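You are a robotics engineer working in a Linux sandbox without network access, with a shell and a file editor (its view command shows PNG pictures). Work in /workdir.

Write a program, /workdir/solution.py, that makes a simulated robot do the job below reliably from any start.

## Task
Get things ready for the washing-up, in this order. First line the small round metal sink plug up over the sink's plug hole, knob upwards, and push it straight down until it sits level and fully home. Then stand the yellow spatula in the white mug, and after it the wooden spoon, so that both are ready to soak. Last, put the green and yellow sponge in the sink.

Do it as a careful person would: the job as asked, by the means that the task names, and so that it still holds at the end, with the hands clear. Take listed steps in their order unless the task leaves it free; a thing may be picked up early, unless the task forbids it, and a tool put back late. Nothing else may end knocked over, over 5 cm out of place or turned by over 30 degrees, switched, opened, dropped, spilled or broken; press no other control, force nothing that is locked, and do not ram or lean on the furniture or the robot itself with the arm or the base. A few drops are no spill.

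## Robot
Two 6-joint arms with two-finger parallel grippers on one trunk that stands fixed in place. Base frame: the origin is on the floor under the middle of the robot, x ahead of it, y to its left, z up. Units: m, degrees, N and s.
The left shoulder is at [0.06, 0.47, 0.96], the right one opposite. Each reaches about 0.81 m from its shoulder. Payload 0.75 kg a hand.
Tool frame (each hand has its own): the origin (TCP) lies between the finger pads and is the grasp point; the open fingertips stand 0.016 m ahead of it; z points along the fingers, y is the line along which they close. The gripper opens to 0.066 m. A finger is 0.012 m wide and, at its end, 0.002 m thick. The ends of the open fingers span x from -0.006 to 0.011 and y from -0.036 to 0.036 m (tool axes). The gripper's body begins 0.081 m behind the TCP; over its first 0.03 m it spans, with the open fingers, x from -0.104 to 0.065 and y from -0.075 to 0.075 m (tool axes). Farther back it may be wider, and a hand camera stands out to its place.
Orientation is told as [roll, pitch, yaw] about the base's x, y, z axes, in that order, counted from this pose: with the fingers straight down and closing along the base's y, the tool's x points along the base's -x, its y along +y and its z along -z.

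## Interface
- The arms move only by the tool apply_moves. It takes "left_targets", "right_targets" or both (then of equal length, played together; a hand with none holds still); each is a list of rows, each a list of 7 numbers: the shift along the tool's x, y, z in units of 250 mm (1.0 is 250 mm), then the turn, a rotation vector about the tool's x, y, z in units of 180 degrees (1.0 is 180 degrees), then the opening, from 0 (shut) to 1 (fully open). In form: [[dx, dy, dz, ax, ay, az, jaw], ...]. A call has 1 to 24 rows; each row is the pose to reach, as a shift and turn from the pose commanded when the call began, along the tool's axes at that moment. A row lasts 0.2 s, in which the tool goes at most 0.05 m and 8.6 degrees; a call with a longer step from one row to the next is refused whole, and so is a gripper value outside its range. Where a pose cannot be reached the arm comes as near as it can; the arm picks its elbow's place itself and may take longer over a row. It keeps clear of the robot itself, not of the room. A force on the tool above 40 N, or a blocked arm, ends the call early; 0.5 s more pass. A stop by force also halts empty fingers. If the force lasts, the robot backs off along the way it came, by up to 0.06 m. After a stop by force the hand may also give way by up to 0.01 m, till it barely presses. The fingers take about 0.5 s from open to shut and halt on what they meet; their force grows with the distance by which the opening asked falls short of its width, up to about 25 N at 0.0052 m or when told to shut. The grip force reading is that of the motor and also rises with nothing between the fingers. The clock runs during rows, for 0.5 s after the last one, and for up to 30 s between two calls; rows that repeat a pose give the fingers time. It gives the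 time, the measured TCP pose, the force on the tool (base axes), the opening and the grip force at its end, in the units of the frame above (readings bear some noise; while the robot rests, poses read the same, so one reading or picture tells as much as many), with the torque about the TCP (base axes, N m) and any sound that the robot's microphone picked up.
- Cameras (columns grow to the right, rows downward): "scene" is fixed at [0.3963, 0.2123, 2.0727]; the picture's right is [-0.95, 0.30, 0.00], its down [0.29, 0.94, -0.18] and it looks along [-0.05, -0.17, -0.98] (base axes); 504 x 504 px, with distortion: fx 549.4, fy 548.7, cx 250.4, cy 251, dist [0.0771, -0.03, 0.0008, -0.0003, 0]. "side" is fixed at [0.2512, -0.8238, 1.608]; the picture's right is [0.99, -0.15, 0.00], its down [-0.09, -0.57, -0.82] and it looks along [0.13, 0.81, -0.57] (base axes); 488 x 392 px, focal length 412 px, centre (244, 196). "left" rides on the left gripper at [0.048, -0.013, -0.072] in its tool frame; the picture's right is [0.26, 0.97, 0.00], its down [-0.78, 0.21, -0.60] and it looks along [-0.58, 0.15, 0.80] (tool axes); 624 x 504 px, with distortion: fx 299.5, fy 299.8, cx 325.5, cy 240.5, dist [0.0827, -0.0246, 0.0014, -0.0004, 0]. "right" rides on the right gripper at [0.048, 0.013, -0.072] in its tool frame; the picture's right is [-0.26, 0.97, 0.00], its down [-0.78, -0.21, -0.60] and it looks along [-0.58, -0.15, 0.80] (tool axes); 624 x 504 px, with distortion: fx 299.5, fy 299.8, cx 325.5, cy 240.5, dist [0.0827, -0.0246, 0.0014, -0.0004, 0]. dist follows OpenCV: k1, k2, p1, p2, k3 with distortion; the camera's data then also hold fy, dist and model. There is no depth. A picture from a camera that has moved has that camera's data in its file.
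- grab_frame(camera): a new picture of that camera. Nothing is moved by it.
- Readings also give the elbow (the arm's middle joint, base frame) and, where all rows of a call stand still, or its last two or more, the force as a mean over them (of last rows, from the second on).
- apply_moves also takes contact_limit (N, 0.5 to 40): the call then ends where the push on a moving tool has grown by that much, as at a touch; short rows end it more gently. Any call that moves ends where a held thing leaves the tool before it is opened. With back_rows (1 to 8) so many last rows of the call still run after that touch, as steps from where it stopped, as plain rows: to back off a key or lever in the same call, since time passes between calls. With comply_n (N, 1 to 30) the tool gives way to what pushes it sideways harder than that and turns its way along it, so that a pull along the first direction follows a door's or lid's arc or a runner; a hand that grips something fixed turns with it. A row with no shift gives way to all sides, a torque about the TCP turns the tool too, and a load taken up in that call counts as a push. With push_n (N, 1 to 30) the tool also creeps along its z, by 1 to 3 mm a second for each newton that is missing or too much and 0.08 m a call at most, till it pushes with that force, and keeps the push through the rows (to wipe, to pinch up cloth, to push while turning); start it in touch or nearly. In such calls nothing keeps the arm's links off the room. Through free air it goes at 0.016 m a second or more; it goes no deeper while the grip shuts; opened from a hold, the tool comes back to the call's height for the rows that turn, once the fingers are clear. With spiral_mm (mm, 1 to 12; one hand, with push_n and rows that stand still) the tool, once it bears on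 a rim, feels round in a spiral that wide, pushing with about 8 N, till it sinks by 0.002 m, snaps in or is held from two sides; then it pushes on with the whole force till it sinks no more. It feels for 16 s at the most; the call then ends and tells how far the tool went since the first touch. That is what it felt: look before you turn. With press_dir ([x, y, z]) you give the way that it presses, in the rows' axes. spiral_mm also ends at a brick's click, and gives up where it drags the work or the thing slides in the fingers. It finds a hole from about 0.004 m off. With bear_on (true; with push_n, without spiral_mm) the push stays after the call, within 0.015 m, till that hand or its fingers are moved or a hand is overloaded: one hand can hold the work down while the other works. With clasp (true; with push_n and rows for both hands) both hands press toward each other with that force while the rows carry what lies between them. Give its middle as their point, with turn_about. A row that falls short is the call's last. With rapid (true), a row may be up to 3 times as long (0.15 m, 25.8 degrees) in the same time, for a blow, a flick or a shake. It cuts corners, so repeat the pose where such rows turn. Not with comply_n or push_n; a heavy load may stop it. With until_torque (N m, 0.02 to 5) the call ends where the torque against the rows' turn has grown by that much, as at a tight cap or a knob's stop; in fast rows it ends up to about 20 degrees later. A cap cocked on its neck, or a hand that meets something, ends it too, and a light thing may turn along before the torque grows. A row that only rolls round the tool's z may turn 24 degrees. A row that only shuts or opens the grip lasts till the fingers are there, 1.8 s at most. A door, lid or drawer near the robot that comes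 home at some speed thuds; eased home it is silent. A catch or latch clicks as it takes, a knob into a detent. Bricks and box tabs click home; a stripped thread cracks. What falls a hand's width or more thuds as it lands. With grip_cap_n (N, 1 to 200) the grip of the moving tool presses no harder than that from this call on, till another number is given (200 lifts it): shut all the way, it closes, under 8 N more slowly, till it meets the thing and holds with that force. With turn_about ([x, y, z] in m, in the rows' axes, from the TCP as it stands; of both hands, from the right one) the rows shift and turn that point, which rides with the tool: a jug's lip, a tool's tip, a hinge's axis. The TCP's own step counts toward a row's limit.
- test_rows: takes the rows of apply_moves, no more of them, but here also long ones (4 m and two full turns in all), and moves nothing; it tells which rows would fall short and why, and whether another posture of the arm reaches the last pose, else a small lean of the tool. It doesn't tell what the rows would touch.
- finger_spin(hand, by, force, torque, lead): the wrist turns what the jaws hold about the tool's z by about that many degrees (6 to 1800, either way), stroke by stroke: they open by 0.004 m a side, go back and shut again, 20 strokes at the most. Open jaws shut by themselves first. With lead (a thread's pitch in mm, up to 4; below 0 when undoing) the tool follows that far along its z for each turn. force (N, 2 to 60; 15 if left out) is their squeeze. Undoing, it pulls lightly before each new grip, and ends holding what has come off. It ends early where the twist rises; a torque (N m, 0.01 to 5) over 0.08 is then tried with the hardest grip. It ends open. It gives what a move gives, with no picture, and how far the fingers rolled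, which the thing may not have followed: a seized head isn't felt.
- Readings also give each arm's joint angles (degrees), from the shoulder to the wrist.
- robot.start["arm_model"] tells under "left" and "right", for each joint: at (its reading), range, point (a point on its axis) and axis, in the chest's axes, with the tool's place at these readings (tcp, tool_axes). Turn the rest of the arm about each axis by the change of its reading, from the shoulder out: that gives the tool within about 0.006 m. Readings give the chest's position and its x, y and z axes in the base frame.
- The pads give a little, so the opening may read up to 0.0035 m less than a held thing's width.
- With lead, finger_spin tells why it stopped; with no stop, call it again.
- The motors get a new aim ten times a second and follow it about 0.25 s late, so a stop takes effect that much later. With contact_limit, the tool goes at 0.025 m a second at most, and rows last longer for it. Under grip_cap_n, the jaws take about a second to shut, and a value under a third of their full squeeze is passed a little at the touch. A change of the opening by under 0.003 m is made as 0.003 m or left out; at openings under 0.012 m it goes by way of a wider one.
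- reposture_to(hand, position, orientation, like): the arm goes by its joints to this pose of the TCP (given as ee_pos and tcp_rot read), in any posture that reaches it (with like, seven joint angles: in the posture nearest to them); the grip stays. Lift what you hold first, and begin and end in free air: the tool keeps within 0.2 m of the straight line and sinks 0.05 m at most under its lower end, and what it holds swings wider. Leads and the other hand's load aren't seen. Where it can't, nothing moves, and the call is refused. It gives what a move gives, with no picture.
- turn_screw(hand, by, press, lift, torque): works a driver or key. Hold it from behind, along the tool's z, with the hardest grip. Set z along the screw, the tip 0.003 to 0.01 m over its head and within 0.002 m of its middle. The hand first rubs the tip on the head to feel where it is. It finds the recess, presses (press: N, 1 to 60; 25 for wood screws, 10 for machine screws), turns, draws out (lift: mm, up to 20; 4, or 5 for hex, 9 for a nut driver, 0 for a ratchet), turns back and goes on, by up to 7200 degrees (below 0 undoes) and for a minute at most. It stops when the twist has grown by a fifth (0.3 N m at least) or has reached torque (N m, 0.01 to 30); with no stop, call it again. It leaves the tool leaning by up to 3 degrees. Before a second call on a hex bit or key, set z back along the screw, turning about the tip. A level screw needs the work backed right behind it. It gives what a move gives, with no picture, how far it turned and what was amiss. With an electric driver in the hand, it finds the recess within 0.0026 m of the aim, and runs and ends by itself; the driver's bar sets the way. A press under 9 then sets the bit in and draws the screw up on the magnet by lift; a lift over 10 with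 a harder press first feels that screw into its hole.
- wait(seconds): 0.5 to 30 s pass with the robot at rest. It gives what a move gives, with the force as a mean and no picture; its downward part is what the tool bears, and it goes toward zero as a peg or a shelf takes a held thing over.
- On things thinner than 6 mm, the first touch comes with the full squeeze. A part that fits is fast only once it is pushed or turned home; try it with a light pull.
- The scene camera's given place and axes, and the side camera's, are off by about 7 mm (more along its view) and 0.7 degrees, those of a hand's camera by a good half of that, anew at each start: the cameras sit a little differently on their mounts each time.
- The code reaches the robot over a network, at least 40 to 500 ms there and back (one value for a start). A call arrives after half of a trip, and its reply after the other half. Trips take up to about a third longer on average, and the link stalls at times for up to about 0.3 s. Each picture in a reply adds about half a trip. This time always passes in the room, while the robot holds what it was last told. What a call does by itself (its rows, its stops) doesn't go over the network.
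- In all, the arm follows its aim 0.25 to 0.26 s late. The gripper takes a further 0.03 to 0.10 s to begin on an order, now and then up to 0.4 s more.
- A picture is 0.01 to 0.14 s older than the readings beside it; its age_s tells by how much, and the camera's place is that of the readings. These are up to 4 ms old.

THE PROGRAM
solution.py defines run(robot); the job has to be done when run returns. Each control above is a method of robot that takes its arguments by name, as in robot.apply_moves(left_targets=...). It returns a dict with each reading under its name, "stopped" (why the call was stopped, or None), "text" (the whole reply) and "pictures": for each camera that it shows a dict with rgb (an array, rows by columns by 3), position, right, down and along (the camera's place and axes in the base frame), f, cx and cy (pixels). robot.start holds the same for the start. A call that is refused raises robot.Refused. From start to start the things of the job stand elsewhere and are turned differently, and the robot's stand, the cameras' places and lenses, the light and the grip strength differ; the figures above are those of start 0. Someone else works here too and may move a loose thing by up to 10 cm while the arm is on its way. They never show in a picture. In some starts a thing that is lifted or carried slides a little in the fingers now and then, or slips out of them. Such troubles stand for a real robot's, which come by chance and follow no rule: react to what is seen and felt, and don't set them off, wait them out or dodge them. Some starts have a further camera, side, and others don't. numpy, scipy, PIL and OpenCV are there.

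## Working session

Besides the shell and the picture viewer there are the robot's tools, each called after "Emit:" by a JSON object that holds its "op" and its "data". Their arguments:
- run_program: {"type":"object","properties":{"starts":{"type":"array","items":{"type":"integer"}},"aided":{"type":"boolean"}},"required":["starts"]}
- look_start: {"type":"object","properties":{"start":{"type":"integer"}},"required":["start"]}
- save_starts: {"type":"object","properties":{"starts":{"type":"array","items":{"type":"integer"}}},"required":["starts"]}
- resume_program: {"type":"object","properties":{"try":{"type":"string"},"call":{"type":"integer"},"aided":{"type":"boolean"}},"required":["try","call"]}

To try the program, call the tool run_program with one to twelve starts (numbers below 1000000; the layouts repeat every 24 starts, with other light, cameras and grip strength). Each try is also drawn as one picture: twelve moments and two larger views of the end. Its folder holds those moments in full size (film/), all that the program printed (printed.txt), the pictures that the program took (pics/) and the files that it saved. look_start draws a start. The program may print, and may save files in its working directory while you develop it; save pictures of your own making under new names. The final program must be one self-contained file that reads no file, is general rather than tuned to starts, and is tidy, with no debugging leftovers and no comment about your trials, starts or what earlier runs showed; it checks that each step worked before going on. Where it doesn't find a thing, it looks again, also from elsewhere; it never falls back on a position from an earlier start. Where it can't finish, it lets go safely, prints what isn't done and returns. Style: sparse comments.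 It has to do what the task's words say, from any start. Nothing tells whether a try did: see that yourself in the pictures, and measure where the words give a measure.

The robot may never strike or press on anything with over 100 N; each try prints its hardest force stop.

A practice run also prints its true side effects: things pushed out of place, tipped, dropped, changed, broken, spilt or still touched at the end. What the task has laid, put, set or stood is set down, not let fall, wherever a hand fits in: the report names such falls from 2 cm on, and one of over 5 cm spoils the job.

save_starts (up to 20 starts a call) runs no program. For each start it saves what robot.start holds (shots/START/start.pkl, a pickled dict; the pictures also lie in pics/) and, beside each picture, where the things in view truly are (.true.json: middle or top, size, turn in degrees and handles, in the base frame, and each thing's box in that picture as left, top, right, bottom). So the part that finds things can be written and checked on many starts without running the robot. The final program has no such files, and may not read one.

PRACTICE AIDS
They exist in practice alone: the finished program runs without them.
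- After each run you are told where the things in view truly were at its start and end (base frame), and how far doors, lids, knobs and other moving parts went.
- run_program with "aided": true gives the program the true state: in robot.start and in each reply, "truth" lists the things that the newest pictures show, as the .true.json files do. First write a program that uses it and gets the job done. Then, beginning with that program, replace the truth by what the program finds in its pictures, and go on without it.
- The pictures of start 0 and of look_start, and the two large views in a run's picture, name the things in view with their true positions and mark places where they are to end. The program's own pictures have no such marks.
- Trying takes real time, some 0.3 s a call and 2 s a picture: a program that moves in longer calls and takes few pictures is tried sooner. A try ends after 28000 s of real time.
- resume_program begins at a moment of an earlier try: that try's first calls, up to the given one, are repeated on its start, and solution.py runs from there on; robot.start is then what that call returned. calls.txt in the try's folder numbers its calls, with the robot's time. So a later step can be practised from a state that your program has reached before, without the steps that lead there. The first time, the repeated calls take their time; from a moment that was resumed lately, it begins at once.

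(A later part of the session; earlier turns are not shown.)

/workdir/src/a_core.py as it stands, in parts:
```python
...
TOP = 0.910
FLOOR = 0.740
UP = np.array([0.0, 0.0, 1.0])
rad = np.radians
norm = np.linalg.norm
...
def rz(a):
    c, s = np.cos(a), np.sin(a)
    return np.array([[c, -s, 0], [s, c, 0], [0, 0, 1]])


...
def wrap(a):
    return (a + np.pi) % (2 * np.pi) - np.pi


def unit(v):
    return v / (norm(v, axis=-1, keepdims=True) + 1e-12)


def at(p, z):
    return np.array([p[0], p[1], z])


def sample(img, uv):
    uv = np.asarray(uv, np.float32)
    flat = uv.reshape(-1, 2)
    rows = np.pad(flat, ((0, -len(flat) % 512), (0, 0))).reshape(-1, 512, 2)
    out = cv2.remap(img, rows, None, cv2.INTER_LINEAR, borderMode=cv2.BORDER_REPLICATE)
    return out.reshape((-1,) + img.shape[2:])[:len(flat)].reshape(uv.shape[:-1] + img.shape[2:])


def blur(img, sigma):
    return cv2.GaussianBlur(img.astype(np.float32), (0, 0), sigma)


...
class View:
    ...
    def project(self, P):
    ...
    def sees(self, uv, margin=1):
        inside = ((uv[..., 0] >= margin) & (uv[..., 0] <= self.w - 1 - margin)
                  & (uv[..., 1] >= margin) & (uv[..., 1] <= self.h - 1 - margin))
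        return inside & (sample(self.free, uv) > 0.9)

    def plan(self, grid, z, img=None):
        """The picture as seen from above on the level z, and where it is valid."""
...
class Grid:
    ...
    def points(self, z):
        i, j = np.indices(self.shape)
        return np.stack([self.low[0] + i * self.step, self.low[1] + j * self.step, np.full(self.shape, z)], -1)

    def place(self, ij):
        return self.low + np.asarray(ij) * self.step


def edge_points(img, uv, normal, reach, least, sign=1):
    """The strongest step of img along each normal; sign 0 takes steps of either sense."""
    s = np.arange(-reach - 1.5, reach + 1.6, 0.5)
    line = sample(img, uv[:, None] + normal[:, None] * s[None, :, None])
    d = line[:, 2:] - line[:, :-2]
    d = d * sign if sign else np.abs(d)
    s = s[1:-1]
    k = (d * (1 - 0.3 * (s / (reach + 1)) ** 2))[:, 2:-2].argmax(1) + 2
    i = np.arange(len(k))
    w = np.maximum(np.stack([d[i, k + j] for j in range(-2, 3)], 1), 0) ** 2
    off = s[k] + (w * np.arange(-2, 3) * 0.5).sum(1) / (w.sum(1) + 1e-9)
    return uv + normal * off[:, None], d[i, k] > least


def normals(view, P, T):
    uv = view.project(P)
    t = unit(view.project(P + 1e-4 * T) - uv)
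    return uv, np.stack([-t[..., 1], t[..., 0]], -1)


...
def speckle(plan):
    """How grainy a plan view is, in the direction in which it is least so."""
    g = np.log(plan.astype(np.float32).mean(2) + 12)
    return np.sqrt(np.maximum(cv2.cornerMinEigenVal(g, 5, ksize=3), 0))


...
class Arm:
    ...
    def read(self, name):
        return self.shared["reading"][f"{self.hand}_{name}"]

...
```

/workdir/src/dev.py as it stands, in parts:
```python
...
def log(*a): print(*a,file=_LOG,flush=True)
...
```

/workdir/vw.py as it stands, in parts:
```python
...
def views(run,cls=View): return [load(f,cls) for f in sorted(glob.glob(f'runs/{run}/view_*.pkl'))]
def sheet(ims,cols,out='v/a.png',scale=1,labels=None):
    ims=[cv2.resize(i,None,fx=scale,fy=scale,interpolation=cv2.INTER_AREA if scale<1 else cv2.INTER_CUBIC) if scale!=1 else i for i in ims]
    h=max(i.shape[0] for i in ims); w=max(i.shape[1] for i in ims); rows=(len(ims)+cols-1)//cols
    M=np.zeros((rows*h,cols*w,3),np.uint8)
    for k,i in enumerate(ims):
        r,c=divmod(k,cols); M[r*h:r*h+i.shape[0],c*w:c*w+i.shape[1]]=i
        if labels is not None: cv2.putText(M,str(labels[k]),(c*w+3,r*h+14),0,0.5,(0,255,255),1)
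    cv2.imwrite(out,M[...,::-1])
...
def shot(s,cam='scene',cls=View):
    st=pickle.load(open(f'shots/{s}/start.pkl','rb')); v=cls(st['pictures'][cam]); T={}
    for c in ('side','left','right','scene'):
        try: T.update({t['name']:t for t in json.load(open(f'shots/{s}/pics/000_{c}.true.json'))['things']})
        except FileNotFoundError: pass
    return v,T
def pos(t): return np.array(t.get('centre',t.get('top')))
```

View /workdir/v/a.png

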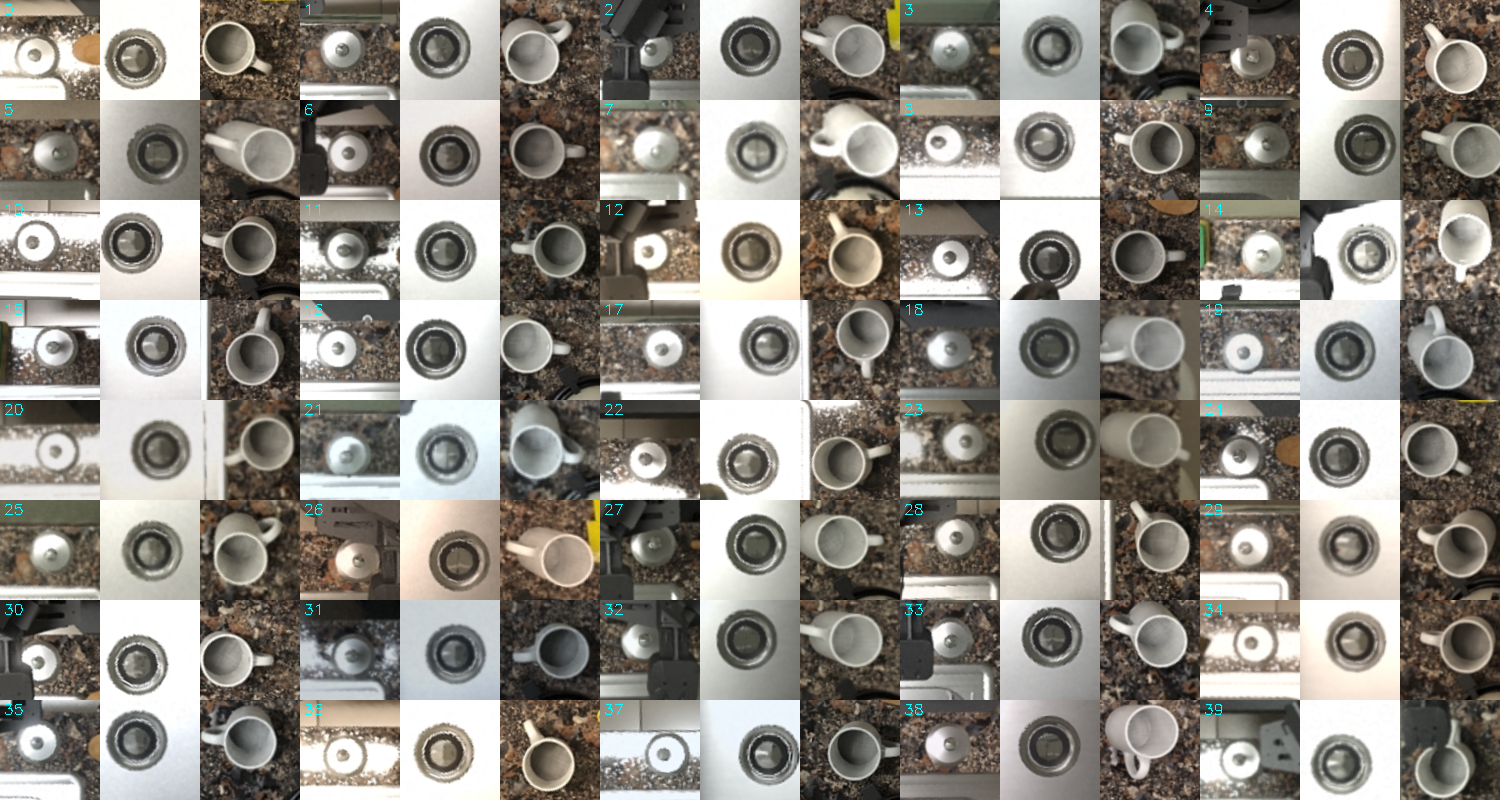

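```bash
cd /workdir && cat > t10.py <<'E'
from vw import *
def slopes(plan,ok):
    g=blur(np.log(plan.astype(np.float32).mean(2)+12),0.8)
    a,b=np.gradient(g); m=np.hypot(a,b)+0.02
    return a/m*ok,b/m*ok
def prof(v,c,z,r0,r1,st=0.0015):
    G=Grid(c-0.075,c+0.075,st); pl,ok=v.plan(G,z); a,b=slopes(pl,ok)
    h=int(0.05/st); i,j=np.mgrid[-h:h+1,-h:h+1]; r=np.hypot(i,j)*st; th=np.arctan2(j,i); w=((r>r0)&(r<r1)).astype(np.float32); w/=w.sum()
    S=cv2.filter2D(a*a-b*b,-1,(w*np.cos(2*th)).astype(np.float32))+cv2.filter2D(2*a*b,-1,(w*np.sin(2*th)).astype(np.float32))
    k=np.array(np.unravel_index(S.argmax(),S.shape)); i,j=np.indices(S.shape); i=i-k[0]; j=j-k[1]; r=np.hypot(i,j)*st*1000; th=np.arctan2(j,i)
    rad_=a*np.cos(th)+b*np.sin(th); tan=-a*np.sin(th)+b*np.cos(th)
    rs=np.arange(4,52,2)
    return S.max(),[rad_[abs(r-x)<1].mean() for x in rs],[(rad_**2-tan**2)[abs(r-x)<1].mean() for x in rs]
np.set_printoptions(precision=2,linewidth=220,formatter={'float':lambda x:'%4.0f'%(x*100)})
print('    ',np.arange(4,52,2)/100)
V=views('005_start8'); T8=shot(8)[1]
for n,z,r0,r1,hv in (('plug',0.915,.024,.036,(1,2,3,5,6)),('kitchen sink plug hole',0.74,.018,.047,(9,7)),('mug',1.005,.031,.041,(16,19,12,20))):
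    P=[prof(v,pos(T[n]),z,r0,r1) for v,T in map(shot,range(40)) if n in T]
    print(n,np.array([p[0] for p in P]))
    for k in (1,2): A=np.array([p[k] for p in P]); print('mean',A.mean(0)); print('sd  ',A.std(0))
    for k in hv: p=prof(V[k],pos(T8[n]),z,r0,r1); print('%2d s'%k,np.array(p[1]),round(p[0],2))
E
python3 t10.py
```

```text
     [   4    6    8   10   12   14   16   18   20   22   24   26   28   30   32   34   36   38   40   42   44   46   48   50]
plug [  50   51   25   53   34   39   56   41   48   41   57   55   51   52   45   59   44   54   44   53   51   54   47   53   54   50   38   31   50   60   43   46   35   42   49   52   44   54   37   43]
mean [   2   19   37   45   40   26   13    7    2  -14  -51  -72  -75  -58  -33  -23  -13    0    4    3    3    7    9    7]
sd   [  39   33   33   31   19   13   15   16   17   20   20   20   18   19   40   41   28   14   14   15   14   13   11   10]
mean [  11   17   25   23   14    4   -2   -5   -4    3   32   58   63   48   44   40   17    4    3    4    6    7    5    5]
sd   [  18   18   16   24   20   15   13   12   11   12   16   18   16   13   10   10    9    7    6    6    7    7    5    6]
 1 s [  26   51   33    6   12   14    9   13   19   23    9    9   -8  -36  -71  -56   -5   33   23    1   -7   14   14    3] 0.34
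 2 s [ -69    0   43   47   27    6   -7    5   11    8   -5  -22  -29  -31  -60  -51  -10   15   -5    0   16   15    5   -3] 0.33
 3 s [  47   31   55   47   41   39   21   18   16   14   10    6    9  -14  -47  -41   -5   21   24   24   21   11   -6   -8] 0.29
 5 s [ -19    4   27   61   57   27   22   19   24   17   -1  -36  -49  -61  -53  -37   10   28    8   13   26   21    4   -6] 0.4
 6 s [  13   52   65   57   46   22   19   18    5    2    3  -10  -31  -40  -49  -48  -40  -13    2    5   -9   -8    1    9] 0.26
kitchen sink plug hole [  51   58   59   55   58   48   60   49   53   57   57   57   58   58   52   55   61   57   56   59   57   50   51   57   58   56   54   61   60   53   55   54   59   59   55   58   54   54   52   51]
mean [   7    7    6    5    4    4  -24  -70  -87  -80  -26   63   91   87   18  -36  -28  -12   -9   41   83   87   73   32]
sd   [  12   13   13   14   15   16   17    8    3    6   16   16    2    5   20   14   27   32   19   20    8    4    6   10]
mean [ -11  -11   -9   -8   -7   -6    6   47   72   64   32   51   81   76   45   43   35   37   44   50   71   76   55   16]
sd   [   9   11   10   10    9   11    8    9    5    7   11   13    3    6    9    9    8    8    7   10   10    6    8    6]
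 9 s [ -34  -16    0    9   -4  -14  -36  -60  -65  -28    9   28   55   74   26   10   30   16   -6    6    1   29   48   27] 0.46
 7 s [ -18   -3    9    3   -5   -8   -0   -2  -13  -18   16   50   61   69   26  -45  -72  -55   17   69   80   59   44   33] 0.49
mug [  63   55   59   58   57   53   60   47   65   47   63   66   60   64   43   64   58   62   54   56   64   50   60   47   60   60   54   55   61   63   60   66   57   61   66   60   68   63   52   52]
mean [   1   -1   -1   -2   -2   -1    3    7    8   11   13   14   15   21   48   71   53  -18  -76  -75  -39  -12   -7   -5]
sd   [  18   21   21   22   24   24   24   23   22   19   18   18   18   18   16   14   22   14   14    9   15   13   10   10]
mean [   1    1    1    2    2    3    4    6    7    8   10   11   11   11   28   55   63   64   73   57   22    8    6    4]
sd   [   6    6    6    5    7    7    8    8   10   10   11   12   12   11   12   10    8   10    6    8   11    8    7    6]
16 s [  -6   -5   -4   -6   -5   -3    5   10   15   18   18   17   20   35   60   74   40   -7  -78  -73  -47  -17    4    8] 0.56
19 s [  25   25   24   28   25   27   30   29   25   23   22   21   18   24   57   79   59  -23  -83  -72  -44  -24  -14  -12] 0.6
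12 s [  -3   -4   -9  -10   -9  -11  -13  -13  -14  -15  -14  -15  -11    0   18   36   22  -16  -55  -62  -29   -5    4    2] 0.5
20 s [  28   31   32   34   36   34   29   26   24   23   21   18   17   23   44   55   27  -21  -57  -46  -25  -12   -5   -3] 0.4
```

```bash
cd /workdir && cat > src/b_see.py <<'E'


# ---------------------------------------------------------------- finding things

def ramp(x, low, high):
    return np.clip((x - low) / (high - low), 0, 1)


def stone_tone(view, grid):
    """The mean log colour of the worktop, against which other colours are judged."""
    plan, ok = view.plan(grid, TOP)
    ok &= cv2.erode((speckle(plan) > 0.06).astype(np.uint8), np.ones((7, 7), np.uint8)) > 0
    return np.median(np.log(blur(plan, 1.5) + 8)[ok], axis=0) if ok.sum() > 200 else None


def hues(view):
    g = np.log(blur(view.rgb, 0.6) + 8) - view.tone
    return g[..., 0] - g[..., 1], g[..., 2] - g[..., 1], g[..., 1]


def yellow(view):
    red, blue, light = hues(view)
    return ramp(-blue, 0.2, 0.7) * ramp(-red, -0.25, -0.08) * ramp(red, -0.55, -0.35) * ramp(light, -0.1, 0.3)


def wooden(view):
    red, blue, light = hues(view)
    return ramp(red, 0.0, 0.09) * ramp(red - blue, 0.12, 0.32) * ramp(blue, -0.9, -0.65) * ramp(light, -0.25, 0.25)


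def green(view):
    red, blue, light = hues(view)
    return ramp(-red, 0.25, 0.5) * ramp(-blue, -0.35, -0.15) * ramp(blue, -1.0, -0.7) * ramp(light, -1.2, -0.8)


def peaks(score, grid, count, apart):
    score, found = score.copy(), []
    for _ in range(count):
        ij = np.unravel_index(score.argmax(), score.shape)
        found.append((float(score[ij]), ij))
        cv2.circle(score, (int(ij[1]), int(ij[0])), int(apart / grid.step), -9, -1)
    return found


class Round:
    """A round thing, known by the rings on which the brightness rises (1), falls (-1) or just steps (0)."""

    def __init__(self, name, height, bands, least):
        self.name, self.height, self.bands, self.least = name, height, bands, least

    def scores(self, view, grid, z):
        plan, ok = view.plan(grid, z + self.height)
        a, b = np.gradient(blur(np.log(plan.astype(np.float32).mean(2) + 12), 0.0012 / grid.step))
        size = np.hypot(a, b) + 13 * grid.step
        a, b = a / size * ok, b / size * ok
        h = int(0.05 / grid.step)
        i, j = np.mgrid[-h:h + 1, -h:h + 1]
        r, t = np.hypot(i, j) * grid.step, np.arctan2(j, i)
        signed, plain = np.zeros(r.shape), np.zeros(r.shape)
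        for inner, outer, sense, weight in self.bands:
            w = ramp(r, inner - grid.step, inner) * ramp(-r, -outer - grid.step, -outer)
            signed += w / w.sum() * weight * sense
            plain += w / w.sum() * weight * (sense == 0)
        parts = ((a, signed * np.cos(t)), (b, signed * np.sin(t)),
                 (a * a - b * b, plain * np.cos(2 * t)), (2 * a * b, plain * np.sin(2 * t)))
        return sum(cv2.filter2D(f, -1, k.astype(np.float32), borderType=cv2.BORDER_CONSTANT) for f, k in parts)

    def search(self, view, grid, z, allowed=None):
        score = self.scores(view, grid, z)
        if allowed is not None:
            score[~allowed] = -1
        ij = np.unravel_index(score.argmax(), score.shape)
        return float(score[ij]), at(grid.place(ij), z), 0.0


class Long:
    """A flat lying thing, known by its colour and by its half width along its length."""

    def __init__(self, name, height, colour, table, least):
        self.name, self.height, self.colour, self.least = name, height, colour, least
        self.s, self.half = np.array(table, float).T / 1000
        self.length = self.s[-1]

    def width(self, s):
        return np.interp(s, self.s, self.half)

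    def template(self, angle, step):
        h = int((self.length / 2 + 0.025) / step)
        i, j = np.mgrid[-h:h + 1, -h:h + 1] * step
        s = self.length / 2 - (i * np.cos(angle) + j * np.sin(angle))
        out = np.maximum(np.abs(j * np.cos(angle) - i * np.sin(angle)) - self.width(s),
                         np.maximum(-s, s - self.length))
        weight = np.minimum(1, 0.012 / np.maximum(self.width(s), 0.001))
        inside, around = ramp(-out, 0, step) * weight, ramp(out, step, 2 * step) * ramp(-out, -0.014, -0.011)
        return (inside / inside.sum()).astype(np.float32), (around / around.sum()).astype(np.float32)

    def search(self, view, grid, z, allowed=None):
        """Score, middle and heading of the head of the best match."""
        plan, ok = view.plan(grid, z + self.height, self.colour(view).astype(np.float32))
        within, without = (plan - 0.4) * ok, (plan - 0.6) * ok

        def best(angles):
            found = []
            for angle in angles:
                inside, around = self.template(angle, grid.step)
                score = (cv2.filter2D(within, -1, inside, borderType=cv2.BORDER_CONSTANT)
                         - 0.67 * cv2.filter2D(without, -1, around, borderType=cv2.BORDER_CONSTANT))
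                if allowed is not None:
                    score[~allowed] = -1
                ij = np.unravel_index(score.argmax(), score.shape)
                found.append((float(score[ij]), at(grid.place(ij), z), float(wrap(angle))))
            return max(found, key=lambda f: f[0])

        angle = best(rad(np.arange(0, 360, 5)))[2]
        return best([angle + rad(a + b) for a in (0, 180) for b in np.arange(-3, 3.1, 1)])


HOLE = Round("plug hole", 0.0, [(0.019, 0.021, -1, 0.33), (0.028, 0.030, 1, 0.33), (0.044, 0.047, 1, 0.33)], 0.4)
PLUG = Round("plug", 0.005, [(0.008, 0.013, 1, 0.25), (0.026, 0.034, -1, 0.45), (0.026, 0.035, 0, 0.6)], 0.33)
MUG = Round("mug", 0.095, [(0.033, 0.035, 1, 0.4), (0.040, 0.042, -1, 0.4), (0.033, 0.042, 0, 0.3)], 0.35)
SPATULA = Long("spatula", 0.004, yellow, [(0, 16), (6, 22), (63, 22), (68, 16), (69, 8), (174, 6), (179, 11),
                                          (189, 15), (199, 11), (204, 3)], 0.5)
SPOON = Long("spoon", 0.007, wooden, [(0, 3), (4, 10), (12, 17), (26, 22.5), (43, 24.5), (60, 22.5), (74, 17),
                                      (82, 10), (88, 6), (299, 6)], 0.5)
SPONGE = Long("sponge", 0.032, green, [(0, 30), (90, 30)], 0.5)
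E
cat > vw2.py <<'E'
from vw import *
import vw
exec(open('src/b_see.py').read())
E
cat > t11.py <<'E'
from vw2 import *
import time
NM={'plug':PLUG,'mug':MUG,'spatula':SPATULA,'wooden spoon':SPOON,'sponge':SPONGE}
for s in range(int(sys.argv[1]),int(sys.argv[2])):
    v,T=shot(s); t0=time.time()
    sc,h,_=HOLE.search(v,Grid((0.4,-0.5),(0.85,0.15),0.002),FLOOR); off=(h-pos(T['kitchen sink plug hole']))[:2]
    G=Grid(h+[-0.38,-0.45,0],h+[0.2,0.65,0],0.002); v.tone=stone_tone(v,Grid(h+[-0.33,0.21,0],h+[0.1,0.6,0],0.002))
    P=G.points(0)-h; al=(P[...,0]>-0.345)&~((abs(P[...,1])<0.168)&(P[...,0]>-0.215))
    out='%2d hole %.2f %s|'%(s,sc,np.round(off*1000).astype(int))
    for n,K in NM.items():
        if n not in T: out+=' none|'; continue
        G2=G if isinstance(K,Round) else Grid(G.low,h+[0.2,0.65,0],0.003); P=G2.points(0)-h; al=(P[...,0]>-0.345)&~((abs(P[...,1])<0.168)&(P[...,0]>-0.215))
        if K is PLUG: al&=norm(G2.points(0)[...,:2]-pos(T['mug'])[:2],axis=-1)>0.075
        sc,p,a=K.search(v,G2,TOP,al); d=(p-pos(T[n]))[:2]-off
        al2=al&(norm(G2.points(0)[...,:2]-pos(T[n])[:2]-off,axis=-1)>(0.04 if isinstance(K,Round) else K.length*0.7)); sc2=K.search(v,G2,TOP,al2)[0]
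        out+=' %s %.2f/%.2f %3d'%(n[-4:],sc,sc2,norm(d)*1000)+(' %4d'%np.degrees(wrap(a-rad(T[n]['yaw']))) if K in(SPOON,SPATULA) else '')+'|'
    print(out,flush=True)
E
(OMP_NUM_THREADS=1 python3 t11.py 0 20 > o1 & OMP_NUM_THREADS=1 python3 t11.py 20 40 > o2; wait; cat o1 o2)
```

```text
 0 hole 0.83 [ 13 -22]| plug 0.53/0.34   6| mug 0.81/0.23  20| tula 0.83/0.29   7 -180| poon 0.88/0.38   8    0| onge 0.72/0.14   7|
 1 hole 0.87 [ -3 -15]| plug 0.77/0.34   3| mug 0.78/0.27  17| tula 0.84/0.33   3  179| poon 0.95/0.42   6    0| onge 0.99/0.20   3|
 2 hole 0.84 [-5  1]| plug 0.38/0.31   4| mug 0.80/0.25  12| tula 0.83/0.30   8  178| poon 0.86/0.46   4    0| onge 0.99/0.20   1|
 3 hole 0.83 [-5  4]| plug 0.76/0.36   6| mug 0.78/0.34  24| tula 0.81/0.32   5  178| poon 0.97/0.39   6    0| onge 0.99/0.22   2|
 4 hole 0.85 [15  3]| plug 0.45/0.34   5| mug 0.78/0.27  14| tula 0.85/0.31   4  179| poon 0.98/0.49   6    0| onge 0.98/0.19   6|
 5 hole 0.80 [ 5 12]| plug 0.56/0.32   3| mug 0.78/0.26  13| tula 0.85/0.22   7 -180| poon 0.49/0.26  63 -180| onge 1.00/0.19   3|
 6 hole 0.87 [ 9 -1]| plug 0.82/0.47   6| mug 0.82/0.27  19| tula 0.85/0.15   5 -180| poon 0.97/0.47   6    0| onge 0.88/0.17   5|
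 7 hole 0.83 [ 3 10]| plug 0.56/0.35   5| mug 0.67/0.27  19| tula 0.82/0.26   3 -180| poon 0.90/0.43   3    0| onge 0.99/0.24   7|
 8 hole 0.84 [-13  -9]| plug 0.57/0.32   2| mug 0.84/0.23  18| tula 0.62/0.22   5 -179| poon 0.88/0.43   4    0| onge 0.99/0.19   4|
 9 hole 0.85 [-9 22]| plug 0.66/0.31   3| mug 0.76/0.29  19| tula 0.86/0.23   8  178| poon 0.97/0.43  11    0| onge 0.97/0.19   3|
10 hole 0.85 [-11 -29]| plug 0.64/0.35   5| mug 0.84/0.28  27| tula 0.82/0.23  13  179| poon 0.86/0.41   9    0| onge 0.92/0.25   9|
11 hole 0.85 [ 1 -8]| plug 0.74/0.43   2| mug 0.86/0.27  21| tula 0.84/0.28   1 -180| poon 0.94/0.44   3    0| onge 0.86/0.16   6|
12 hole 0.84 [3 1]| plug 0.76/0.33   5| mug 0.82/0.28  12| tula 0.83/0.22   5 -180| poon 0.94/0.41   3    1| onge 0.97/0.18   2|
13 hole 0.80 [15  0]| plug 0.65/0.41   4| mug 0.86/0.25  18| tula 0.84/0.24   5 -180| poon 0.97/0.43   5    0| onge 0.97/0.20   6|
14 hole 0.80 [ 7 25]| plug 0.66/0.31   7| mug 0.64/0.27  21| tula 0.80/0.29   4 -180| poon 0.93/0.46   7    0| onge 0.99/0.22   5|
15 hole 0.85 [-7  9]| plug 0.71/0.38   4| mug 0.82/0.25  20| tula 0.82/0.22   4  179| poon 0.96/0.45   4    0| onge 0.75/0.20   7|
16 hole 0.83 [ -1 -22]| plug 0.57/0.33   3| mug 0.79/0.23  14| tula 0.82/0.23   3 -180| poon 0.82/0.46   1    0| onge 0.99/0.24   3|
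17 hole 0.85 [-7 29]| plug 0.80/0.37  10| mug 0.82/0.30  21| tula 0.83/0.35   8 -180| poon 0.97/0.47   9    0| onge 0.94/0.22   5|
18 hole 0.83 [-3 -1]| plug 0.63/0.30   1| mug 0.77/0.26  13| tula 0.83/0.20   7  179| poon 0.96/0.45   3    0| onge 0.99/0.19   2|
19 hole 0.86 [ 1 -8]| plug 0.75/0.38   3| mug 0.79/0.28  17| tula 0.84/0.25   1 -179| poon 0.77/0.46   2    0| onge 0.99/0.17   3|
20 hole 0.82 [-1 16]| plug 0.52/0.38   8| mug 0.82/0.33  13| tula 0.85/0.25  10 -180| poon 0.91/0.40   4    0| onge 0.97/0.20   5|
21 hole 0.82 [ 7 -5]| plug 0.73/0.36   1| mug 0.74/0.29  18| tula 0.82/0.26   2  179| poon 0.94/0.46   2    0| onge 0.99/0.24   5|
22 hole 0.83 [21 -3]| plug 0.67/0.37   7| mug 0.80/0.27  15| tula 0.80/0.29   7 -180| poon 0.92/0.43   8    0| onge 0.85/0.14   3|
23 hole 0.85 [-15  23]| plug 0.77/0.36   2| mug 0.72/0.28  17| tula 0.86/0.28   5  179| poon 0.92/0.22   2    0| onge 0.97/0.17   3|
24 hole 0.85 [ 11 -17]| plug 0.67/0.39   2| mug 0.82/0.32  16| tula 0.85/0.29   2 -180| poon 0.97/0.47   2    0| onge 0.30/0.14  18|
25 hole 0.84 [1 2]| plug 0.72/0.35   3| mug 0.82/0.29  20| tula 0.83/0.29   2 -180| poon 0.94/0.42   1    0| onge 0.99/0.21   4|
26 hole 0.85 [15 14]| plug 0.60/0.31   2| mug 0.74/0.28  10| tula 0.54/0.23   9  178| poon 0.93/0.45   5    0| onge 0.97/0.18   3|
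27 hole 0.85 [-9  8]| plug 0.41/0.30   6| mug 0.76/0.27  22| tula 0.84/0.32   5 -180| poon 0.93/0.41   2    0| onge 0.95/0.21   2|
28 hole 0.83 [-25  16]| plug 0.77/0.32   9| mug 0.81/0.27  18| tula 0.84/0.19   8 -179| poon 0.97/0.47   9    0| onge 0.98/0.24   6|
29 hole 0.84 [-7 -2]| plug 0.80/0.34   2| mug 0.84/0.29  18| tula 0.83/0.27   2 -180| poon 0.98/0.48   3    0| onge 0.91/0.19   5|
30 hole 0.85 [ 21 -19]| plug 0.63/0.32   4| mug 0.79/0.25  18| tula 0.83/0.15   2 -180| poon 0.95/0.45   3    0| onge 0.95/0.22   5|
31 hole 0.85 [5 8]| plug 0.62/0.36   4| mug 0.84/0.32   9| tula 0.83/0.19  10 -180| poon 0.97/0.47   7    0| onge 0.50/0.14  16|
32 hole 0.82 [-17  -5]| plug 0.50/0.32   6| mug 0.81/0.27  13| tula 0.85/0.19   8 -179| poon 0.96/0.46   6    0| onge 0.98/0.24   5|
33 hole 0.86 [-19   2]| plug 0.67/0.32   4| mug 0.79/0.31  14| tula 0.82/0.32   4 -180| poon 0.94/0.41   3    0| onge 1.00/0.20   6|
34 hole 0.86 [-13   7]| plug 0.56/0.38   3| mug 0.87/0.25  18| tula 0.82/0.20   6 -180| poon 0.78/0.38   4    0| onge 0.98/0.21   4|
35 hole 0.86 [-15 -21]| plug 0.80/0.34   2| mug 0.80/0.30  20| tula 0.83/0.26   2 -180| poon 0.98/0.48   3    0| onge 0.66/0.17  16|
36 hole 0.84 [  3 -10]| plug 0.49/0.35   4| mug 0.78/0.25  18| tula 0.81/0.19   8 -180| poon 0.85/0.40   6    0| onge 0.27/0.18   8|
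37 hole 0.86 [ 7 28]| plug 0.56/0.34   4| mug 0.85/0.26  22| tula 0.82/0.25   5 -180| poon 0.95/0.42   3    0| onge 0.98/0.19   0|
38 hole 0.82 [-5 -2]| plug 0.55/0.30   4| mug 0.73/0.27  23| tula 0.85/0.33   7 -179| poon 0.51/0.26   6    0| onge 1.00/0.22   3|
39 hole 0.82 [ 21 -13]| plug 0.54/0.50   6| mug 0.78/0.25   9| tula 0.85/0.35   9 -180| poon 0.39/0.16   9    0| onge 0.31/0.14   7|
```

```bash
cd /workdir && cat > t12.py <<'E'
from vw2 import *
ims=[];lab=[]
for s,n,K in [(5,'wooden spoon',SPOON),(38,'wooden spoon',SPOON),(39,'wooden spoon',SPOON),(19,'wooden spoon',SPOON),(26,'spatula',SPATULA),(8,'spatula',SPATULA),(24,'sponge',SPONGE),(31,'sponge',SPONGE),(36,'sponge',SPONGE),(39,'sponge',SPONGE)]:
    v,T=shot(s); h=pos(T['kitchen sink plug hole']); v.tone=stone_tone(v,Grid(h+[-0.33,0.21,0],h+[0.1,0.6,0],0.002)); c=pos(T[n])
    G=Grid(c-0.17,c+0.17,0.002); e=v.plan(G,TOP+K.height,K.colour(v).astype(np.float32))[0]
    ims.append(np.vstack([v.plan(G,TOP+K.height)[0],np.repeat((e*255).astype(np.uint8)[...,None],3,2)])); lab.append(s)
sheet(ims,10,labels=lab)
V=views('005_start8'); T=shot(8)[1]; h=pos(T['kitchen sink plug hole'])
tone={}
for k,n,K in [(1,'plug',PLUG),(2,'plug',PLUG),(3,'plug',PLUG),(5,'plug',PLUG),(6,'plug',PLUG),(7,'sponge',SPONGE),(8,'sponge',SPONGE),(9,'kitchen sink plug hole',HOLE),(7,'kitchen sink plug hole',HOLE)]+[(k,'spatula',SPATULA) for k in (12,13,14,15,16,20)]+[(k,'wooden spoon',SPOON) for k in (13,16,17,18,20)]+[(k,'mug',MUG) for k in (12,13,16,19,20)]:
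    v=V[k]; c=pos(T[n]); v.tone=stone_tone(V[12 if k<13 else 16],Grid(h+[-0.33,0.21,0],h+[0.1,0.6,0],0.002)); z=FLOOR if K is HOLE else TOP
    m=0.15+getattr(K,'length',0)/2; G=Grid(c-m,c+m,0.002); sc,p,a=K.search(v,G,z); sc2=K.search(v,G,z,norm(G.points(z)-p,axis=-1)>max(0.04,0.7*getattr(K,'length',0)))[0]
    print(k,n,'%.2f/%.2f'%(sc,sc2),p[:2],'%.0f'%np.degrees(a))
E
python3 t12.py
```

```text
1 plug 0.41/0.25 [ 0.309 -0.191] 0
2 plug 0.51/0.30 [ 0.313 -0.189] 0
3 plug 0.39/0.19 [ 0.307 -0.191] 0
5 plug 0.59/0.21 [ 0.313 -0.187] 0
6 plug 0.48/0.19 [ 0.313 -0.191] 0
7 sponge 0.99/0.22 [ 0.306 -0.355] 121
8 sponge 0.89/0.23 [ 0.302 -0.361] 123
9 kitchen sink plug hole 0.57/0.17 [ 0.619 -0.269] 0
7 kitchen sink plug hole 0.57/0.16 [ 0.611 -0.271] 0
12 spatula 0.79/0.22 [0.39  0.205] 90
13 spatula 0.79/0.28 [0.39  0.207] 90
14 spatula 0.79/0.22 [0.39  0.209] 90
15 spatula 0.79/0.22 [0.39  0.209] 90
16 spatula 0.54/0.23 [0.388 0.207] 92
20 spatula 0.73/0.35 [0.39  0.207] 89
13 wooden spoon 0.29/0.16 [0.3225 0.1665] -89
16 wooden spoon 0.82/0.27 [0.3205 0.0865] -90
17 wooden spoon 0.36/0.35 [0.3225 0.0865] -90
18 wooden spoon 0.76/0.35 [0.3265 0.0845] -90
20 wooden spoon 0.53/0.22 [0.3205 0.0905] -90
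12 mug 0.72/0.19 [0.477 0.142] 0
13 mug 0.42/0.21 [0.479 0.144] 0
16 mug 0.78/0.23 [0.479 0.144] 0
19 mug 0.81/0.21 [0.479 0.144] 0
20 mug 0.53/0.21 [0.479 0.144] 0
```

View /workdir/v/a.png

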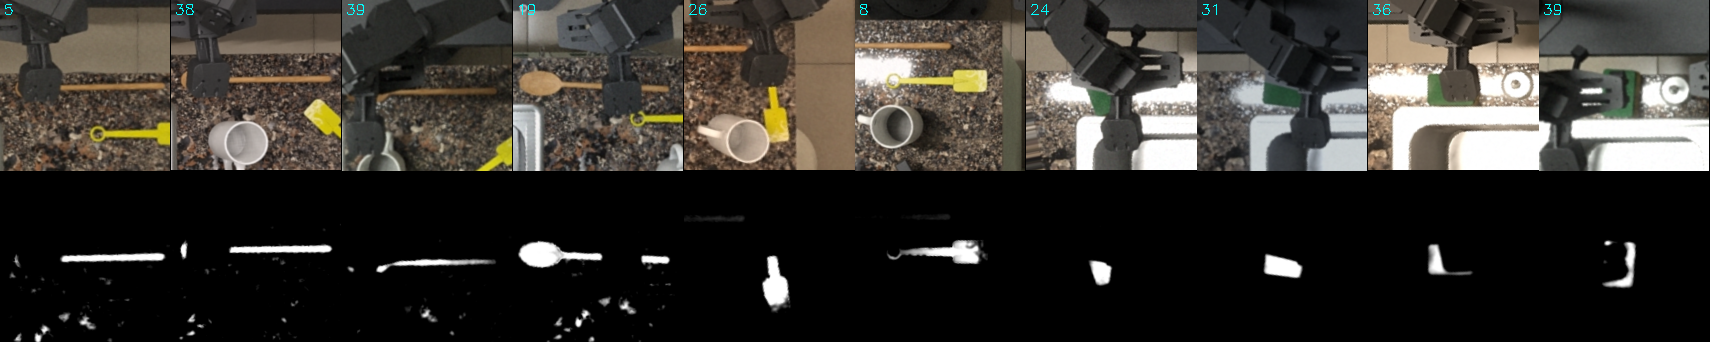

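```bash
cd /workdir && python3 -c "
from vw2 import *
V=views('005_start8'); ims=[]
for k in (1,2,3,4,5,6):
    v=V[k]; c=v.project(np.array([0.313,-0.189,0.92])); d=norm(v.p-[0.313,-0.189,0.92]); h=int(300*0.05/d)
    M=np.array([[200/h,0,200-c[0]*200/h],[0,200/h,200-c[1]*200/h]]); ims.append(cv2.warpAffine(v.rgb,M,(400,400),flags=cv2.INTER_CUBIC))
for k in (7,9):
    v=V[k]; P=np.array([0.615,-0.27,0.74]); c=v.project(P); d=norm(v.p-P); h=int(300*0.06/d)
    M=np.array([[200/h,0,200-c[0]*200/h],[0,200/h,200-c[1]*200/h]]); ims.append(cv2.warpAffine(v.rgb,M,(400,400),flags=cv2.INTER_CUBIC))
sheet(ims,4)
"
```

```text
(no output)
```

View /workdir/v/a.png

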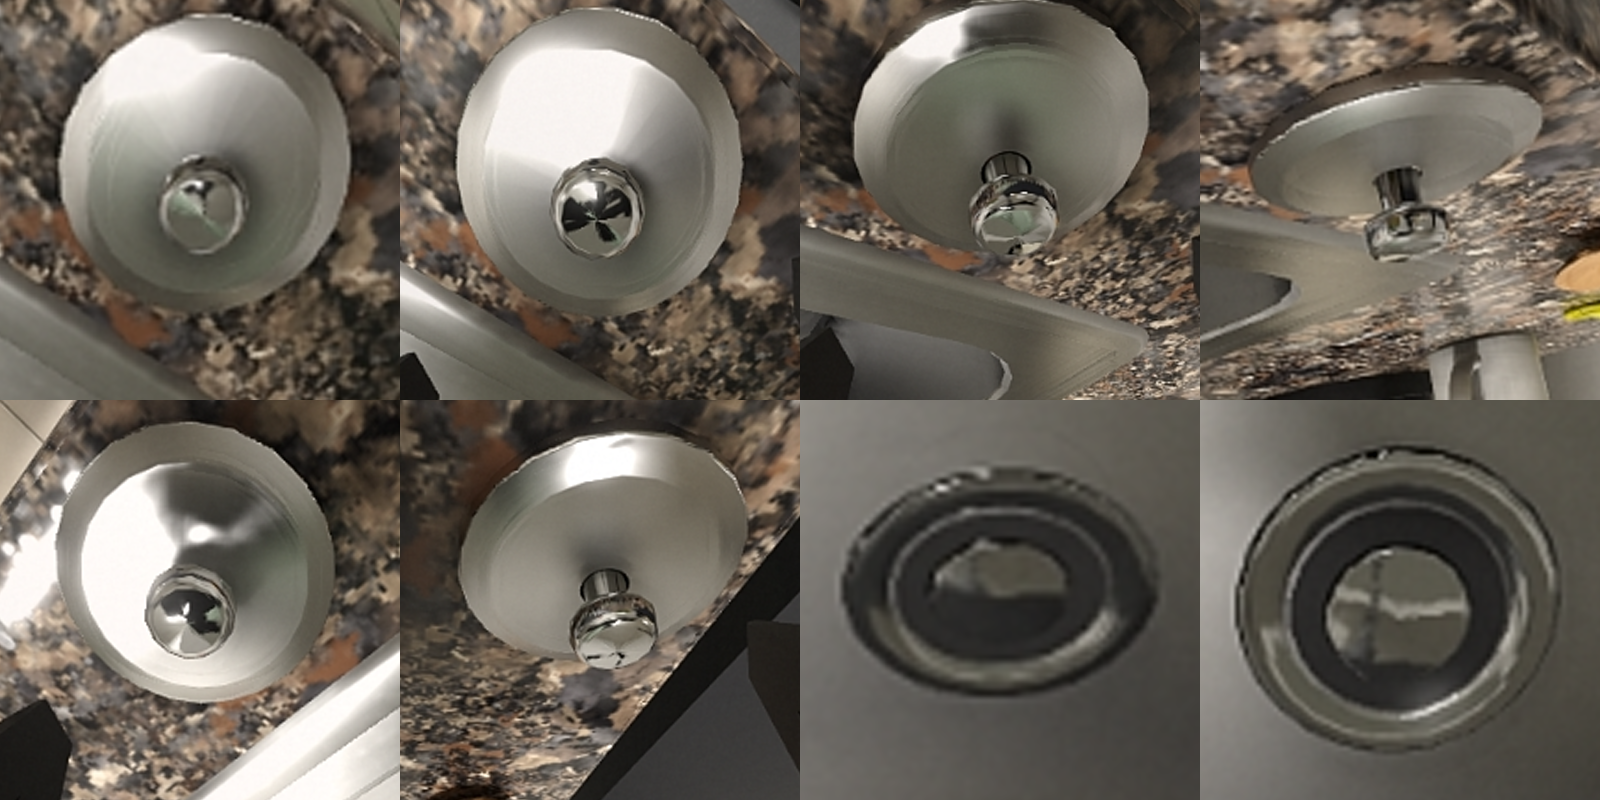

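```bash
cd /workdir && python3 - <<'E'
s=open('src/a_core.py').read()
s=s.replace('''    line = sample(img, uv[:, None] + normal[:, None] * s[None, :, None])
''','''    across, along = uv[:, None] + normal[:, None] * s[None, :, None], normal[:, None, ::-1] * [1, -1]
    line = sum(sample(img, across + t * along) for t in (-2, 0, 2)) / 3
''')
open('src/a_core.py','w').write(s)
s=open('src/b_see.py').read()
s=s.replace('''def peaks(score, grid, count, apart):
    score, found = score.copy(), []
    for _ in range(count):
        ij = np.unravel_index(score.argmax(), score.shape)
        found.append((float(score[ij]), ij))
        cv2.circle(score, (int(ij[1]), int(ij[0])), int(apart / grid.step), -9, -1)
    return found
''','''def fit_outline(shots, outline, x0, sigma, reaches, least):
    """Moves a model until its outline lies on the edges of the shots, pairs of a view and an image.

    outline(x, view) gives points, tangents and the sense of the step. Also gives the share of the
    visible outline that fits, and the share of the outline that is visible.
    """
    x0, sigma = np.array(x0, float), np.array(sigma, float)
    x, fits, seen = x0, 0.0, 0.0
    for reach in reaches:
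        edges, visible = [], []
        for view, img in shots:
            P, T, sense = outline(x, view)
            uv, n = normals(view, P, T)
            pixels = max(2.0, reach * view.K[0, 0] / norm(P.mean(0) - view.p))
            e, ok = edge_points(img, uv, n, pixels, least, sense)
            visible.append(view.sees(uv, 3) & view.sees(e, 3))
            edges.append((view, e, n, ok & visible[-1]))

        def misfit(x):
            off = [((e - view.project(outline(x, view)[0])) * n).sum(1)[ok] for view, e, n, ok in edges]
            return np.concatenate(off)

        def weighted(x):
            off, soft = misfit(x), max(0.7, pixels / 4)
            return np.r_[np.sign(off) * soft * np.sqrt(np.log1p((off / soft) ** 2)), (x - x0) / sigma]

        visible = np.concatenate(visible)
        if sum(edge[3].sum() for edge in edges) < 8:
            return x0, 0.0, visible.mean()
        x = least_squares(weighted, x, x_scale=sigma, max_nfev=20).x
        fits, seen = (np.abs(misfit(x)) < max(1.0, pixels / 3)).sum() / visible.sum(), visible.mean()
    return x, fits, seen


def circles(middle, rings, R=np.eye(3), count=72):
    """The outline of rings, each a radius, a height and the sense of its step."""
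    a = np.linspace(0, 2 * np.pi, count, endpoint=False)
    out, along = np.c_[np.cos(a), np.sin(a), 0 * a] @ R.T, np.c_[-np.sin(a), np.cos(a), 0 * a] @ R.T
    return (np.vstack([middle + r * out + z * R[:, 2] for r, z, _ in rings]), np.tile(along, (len(rings), 1)),
            np.repeat([ring[2] for ring in rings], count))
''')
s=s.replace('''    def __init__(self, name, height, bands, least):
        self.name, self.height, self.bands, self.least = name, height, bands, least
''','''    def __init__(self, name, height, bands, rings, least):
        self.name, self.height, self.bands, self.rings, self.least = name, height, bands, rings, least
''')
s=s.replace('''        return float(score[ij]), at(grid.place(ij), z), 0.0
''','''        return float(score[ij]), at(grid.place(ij), z), 0.0

    def refine(self, view, p, angle, slack):
        img = np.log(view.grey + 12)
        p, fits, seen = fit_outline([(view, img)], lambda x, _: circles(x, self.rings), p, [0.01, 0.01, slack],
                                    (0.004, 0.002, 0.001), 0.025)
        return p, angle, fits, seen
''')
s=s.replace('''        return best([angle + rad(a + b) for a in (0, 180) for b in np.arange(-3, 3.1, 1)])
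''','''        return best([angle + rad(a + b) for a in (0, 180) for b in np.arange(-3, 3.1, 1)])

    def outline(self, middle, R, view):
        """The edges as the view sees them; R's x points to the head, its z is across the flat side."""
        s = np.linspace(0.003, self.length - 0.003, int(self.length / 0.004))
        half, slope = self.width(s), (self.width(s + 0.001) - self.width(s - 0.001)) / 0.002
        ends = np.linspace(-0.8, 0.8, 11)
        P = np.r_[np.c_[s, half], np.c_[s, -half], np.c_[0 * ends, ends * self.half[0]],
                  np.c_[0 * ends + self.length, ends * self.half[-1]]]
        T = np.r_[np.c_[1 + 0 * s, slope], np.c_[-1 + 0 * s, slope], [[0, 1]] * 11, [[0, -1]] * 11]
        flat = np.array([-R[:, 0], R[:, 1]])
        facing = np.sign((view.p - middle) @ R[:, 2])
        return middle + (P - [self.length / 2, 0]) @ flat, unit(T @ flat) * facing, -1

    def refine(self, view, p, angle, slack):
        x, fits, seen = fit_outline([(view, self.colour(view).astype(np.float32))],
                                    lambda x, v: self.outline(x[:3] + self.height * UP, rz(x[3]), v),
                                    np.r_[p, angle], [0.01, 0.01, slack, 0.1], (0.005, 0.003, 0.002), 0.08)
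        return x[:3], x[3], fits, seen
''')
s=s.replace('''HOLE = Round("plug hole", 0.0, [(0.019, 0.021, -1, 0.33), (0.028, 0.030, 1, 0.33), (0.044, 0.047, 1, 0.33)], 0.4)''','''HOLE = Round("plug hole", 0.0, [(0.019, 0.021, -1, 0.33), (0.028, 0.030, 1, 0.33), (0.044, 0.047, 1, 0.33)],
             [(0.020, 0.001, -1), (0.029, 0.001, 1), (0.0455, 0.0, 1)], 0.35)''')
s=s.replace('''(0.026, 0.035, 0, 0.6)], 0.33)''','''(0.026, 0.035, 0, 0.6)],
             [(0.034, 0.005, 0)], 0.3)''')
s=s.replace('''(0.033, 0.042, 0, 0.3)], 0.35)''','''(0.033, 0.042, 0, 0.3)],
            [(0.0345, 0.094, 1), (0.039, 0.094, -1)], 0.38)''')
open('src/b_see.py','w').write(s)
s=open('src/a_core.py').read()
s=s.replace('''    d = d * sign if sign else np.abs(d)
''','''    sign = np.reshape(sign, (-1, 1))
    d = np.where(sign == 0, np.abs(d), d * sign)
''')
open('src/a_core.py','w').write(s)
E
cat >> vw2.py <<'E'
def overlay(v,P,size=400,pad=1.25,col=(255,0,255)):
    uv=v.project(P); c=(uv.max(0)+uv.min(0))/2; h=(uv.max(0)-uv.min(0)).max()/2*pad; k=size/2/h
    im=cv2.warpAffine(v.rgb,np.array([[k,0,size/2-c[0]*k],[0,k,size/2-c[1]*k]]),(size,size),flags=cv2.INTER_CUBIC)
    for u in (uv-c)*k+size/2: cv2.circle(im,(int(round(u[0])),int(round(u[1]))),1,col,-1)
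    return im
def pts(K,p,a,v): return circles(p,K.rings)[0] if isinstance(K,Round) else K.outline(p+K.height*UP,rz(a),v)[0]
E
cat > t13.py <<'E'
from vw2 import *
V=views('005_start8'); T=shot(8)[1]; h=pos(T['kitchen sink plug hole']); ims=[];lab=[]
for k,n,K in [(k,'plug',PLUG) for k in (0,1,2,3,5,6)]+[(k,'sponge',SPONGE) for k in (0,7,8)]+[(k,'kitchen sink plug hole',HOLE) for k in (0,7,9)]+[(k,'spatula',SPATULA) for k in (0,13,14,15)]+[(k,'wooden spoon',SPOON) for k in (0,16,18,20)]+[(k,'mug',MUG) for k in (0,12,13,16,19)]:
    v=V[k]; c=pos(T[n]); v.tone=stone_tone(V[0 if k==0 else 12 if k<13 else 16],Grid(h+[-0.33,0.21,0],h+[0.1,0.6,0],0.002)); z=FLOOR if K is HOLE else TOP
    m=0.15+getattr(K,'length',0)/2; G=Grid(c-m,c+m,0.002); sc,p,a=K.search(v,G,z)
    p1,a1,f1,s1=K.refine(v,p,a,0.0002); p2,a2,f2,s2=K.refine(v,p,a,0.01)
    print(k,n[-7:],'%.2f'%sc,p1,'%.1f %.2f %.2f |'%(np.degrees(a1),f1,s1),p2,'%.2f'%f2)
    ims.append(overlay(v,pts(K,p1,a1,v),260)); lab.append(k)
sheet(ims,7,labels=lab)
E
python3 t13.py
```

```text
0 plug 0.55 [ 0.3174 -0.1928  0.91  ] 0.0 0.56 1.00 | [ 0.3162 -0.1972  0.9016] 0.53
1 plug 0.41 [ 0.3104 -0.1904  0.9099] 0.0 0.90 1.00 | [ 0.3107 -0.1901  0.9086] 0.92
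2 plug 0.51 [ 0.3129 -0.1891  0.9098] 0.0 0.43 1.00 | [ 0.313  -0.1894  0.9071] 0.86
3 plug 0.39 [ 0.3086 -0.19    0.9099] 0.0 0.39 1.00 | [ 0.31   -0.1879  0.9046] 0.68
5 plug 0.59 [ 0.3114 -0.189   0.9097] 0.0 0.46 1.00 | [ 0.3114 -0.1894  0.9073] 0.88
6 plug 0.48 [ 0.312  -0.1909  0.9098] 0.0 0.38 1.00 | [ 0.3113 -0.1892  0.907 ] 0.74
0 sponge 0.98 [ 0.308  -0.3505  0.91  ] 121.3 0.71 1.00 | [ 0.3098 -0.3388  0.9271] 0.94
7 sponge 0.99 [ 0.3033 -0.3536  0.9101] 121.5 0.48 1.00 | [ 0.3031 -0.3542  0.917 ] 0.85
8 sponge 0.89 [ 0.3001 -0.3613  0.9102] 122.8 0.47 1.00 | [ 0.2943 -0.3667  0.9195] 0.73
0 ug hole 0.83 [ 0.61   -0.2699  0.74  ] 0.0 1.00 1.00 | [ 0.6117 -0.2773  0.7262] 1.00
7 ug hole 0.57 [ 0.6107 -0.2708  0.74  ] 0.0 0.81 1.00 | [ 0.6087 -0.2713  0.7421] 0.83
9 ug hole 0.57 [ 0.619  -0.2699  0.7401] 0.0 0.78 1.00 | [ 0.6163 -0.2707  0.7456] 0.93
0 spatula 0.62 [0.3907 0.2112 0.91  ] 90.5 0.66 1.00 | [0.3903 0.2094 0.9037] 0.68
13 spatula 0.79 [0.3904 0.2092 0.91  ] 90.1 0.77 0.95 | [0.3914 0.208  0.9071] 0.85
14 spatula 0.79 [0.3898 0.2098 0.91  ] 90.5 0.72 1.00 | [0.3896 0.2099 0.9102] 0.73
15 spatula 0.79 [0.3889 0.2097 0.91  ] 91.5 0.48 1.00 | [0.3777 0.2175 0.9153] 0.62
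0 n spoon 0.80 [0.3209 0.089  0.91  ] -90.1 0.71 1.00 | [0.319  0.086  0.8975] 0.79
16 n spoon 0.82 [0.3212 0.0892 0.9101] -90.3 0.87 0.92 | [0.321  0.0893 0.9104] 0.85
18 n spoon 0.76 [0.325  0.0867 0.9101] -90.7 0.36 0.83 | [0.302  0.1034 0.9218] 0.54
20 n spoon 0.53 [0.3207 0.0888 0.91  ] -90.3 0.75 0.65 | [0.3205 0.0886 0.9109] 0.75
0 mug 0.82 [0.4803 0.1443 0.91  ] 0.0 0.93 1.00 | [0.4796 0.1507 0.9337] 1.00
12 mug 0.72 [0.4782 0.143  0.9102] 0.0 0.82 1.00 | [0.4751 0.1378 0.9129] 1.00
13 mug 0.42 [0.48   0.1458 0.9101] 0.0 0.68 0.56 | [0.4731 0.146  0.9149] 0.90
16 mug 0.78 [0.4791 0.1445 0.9103] 0.0 0.55 1.00 | [0.4722 0.1429 0.9158] 0.94
19 mug 0.81 [0.4787 0.1438 0.9103] 0.0 0.61 1.00 | [0.4733 0.147  0.915 ] 0.97
```

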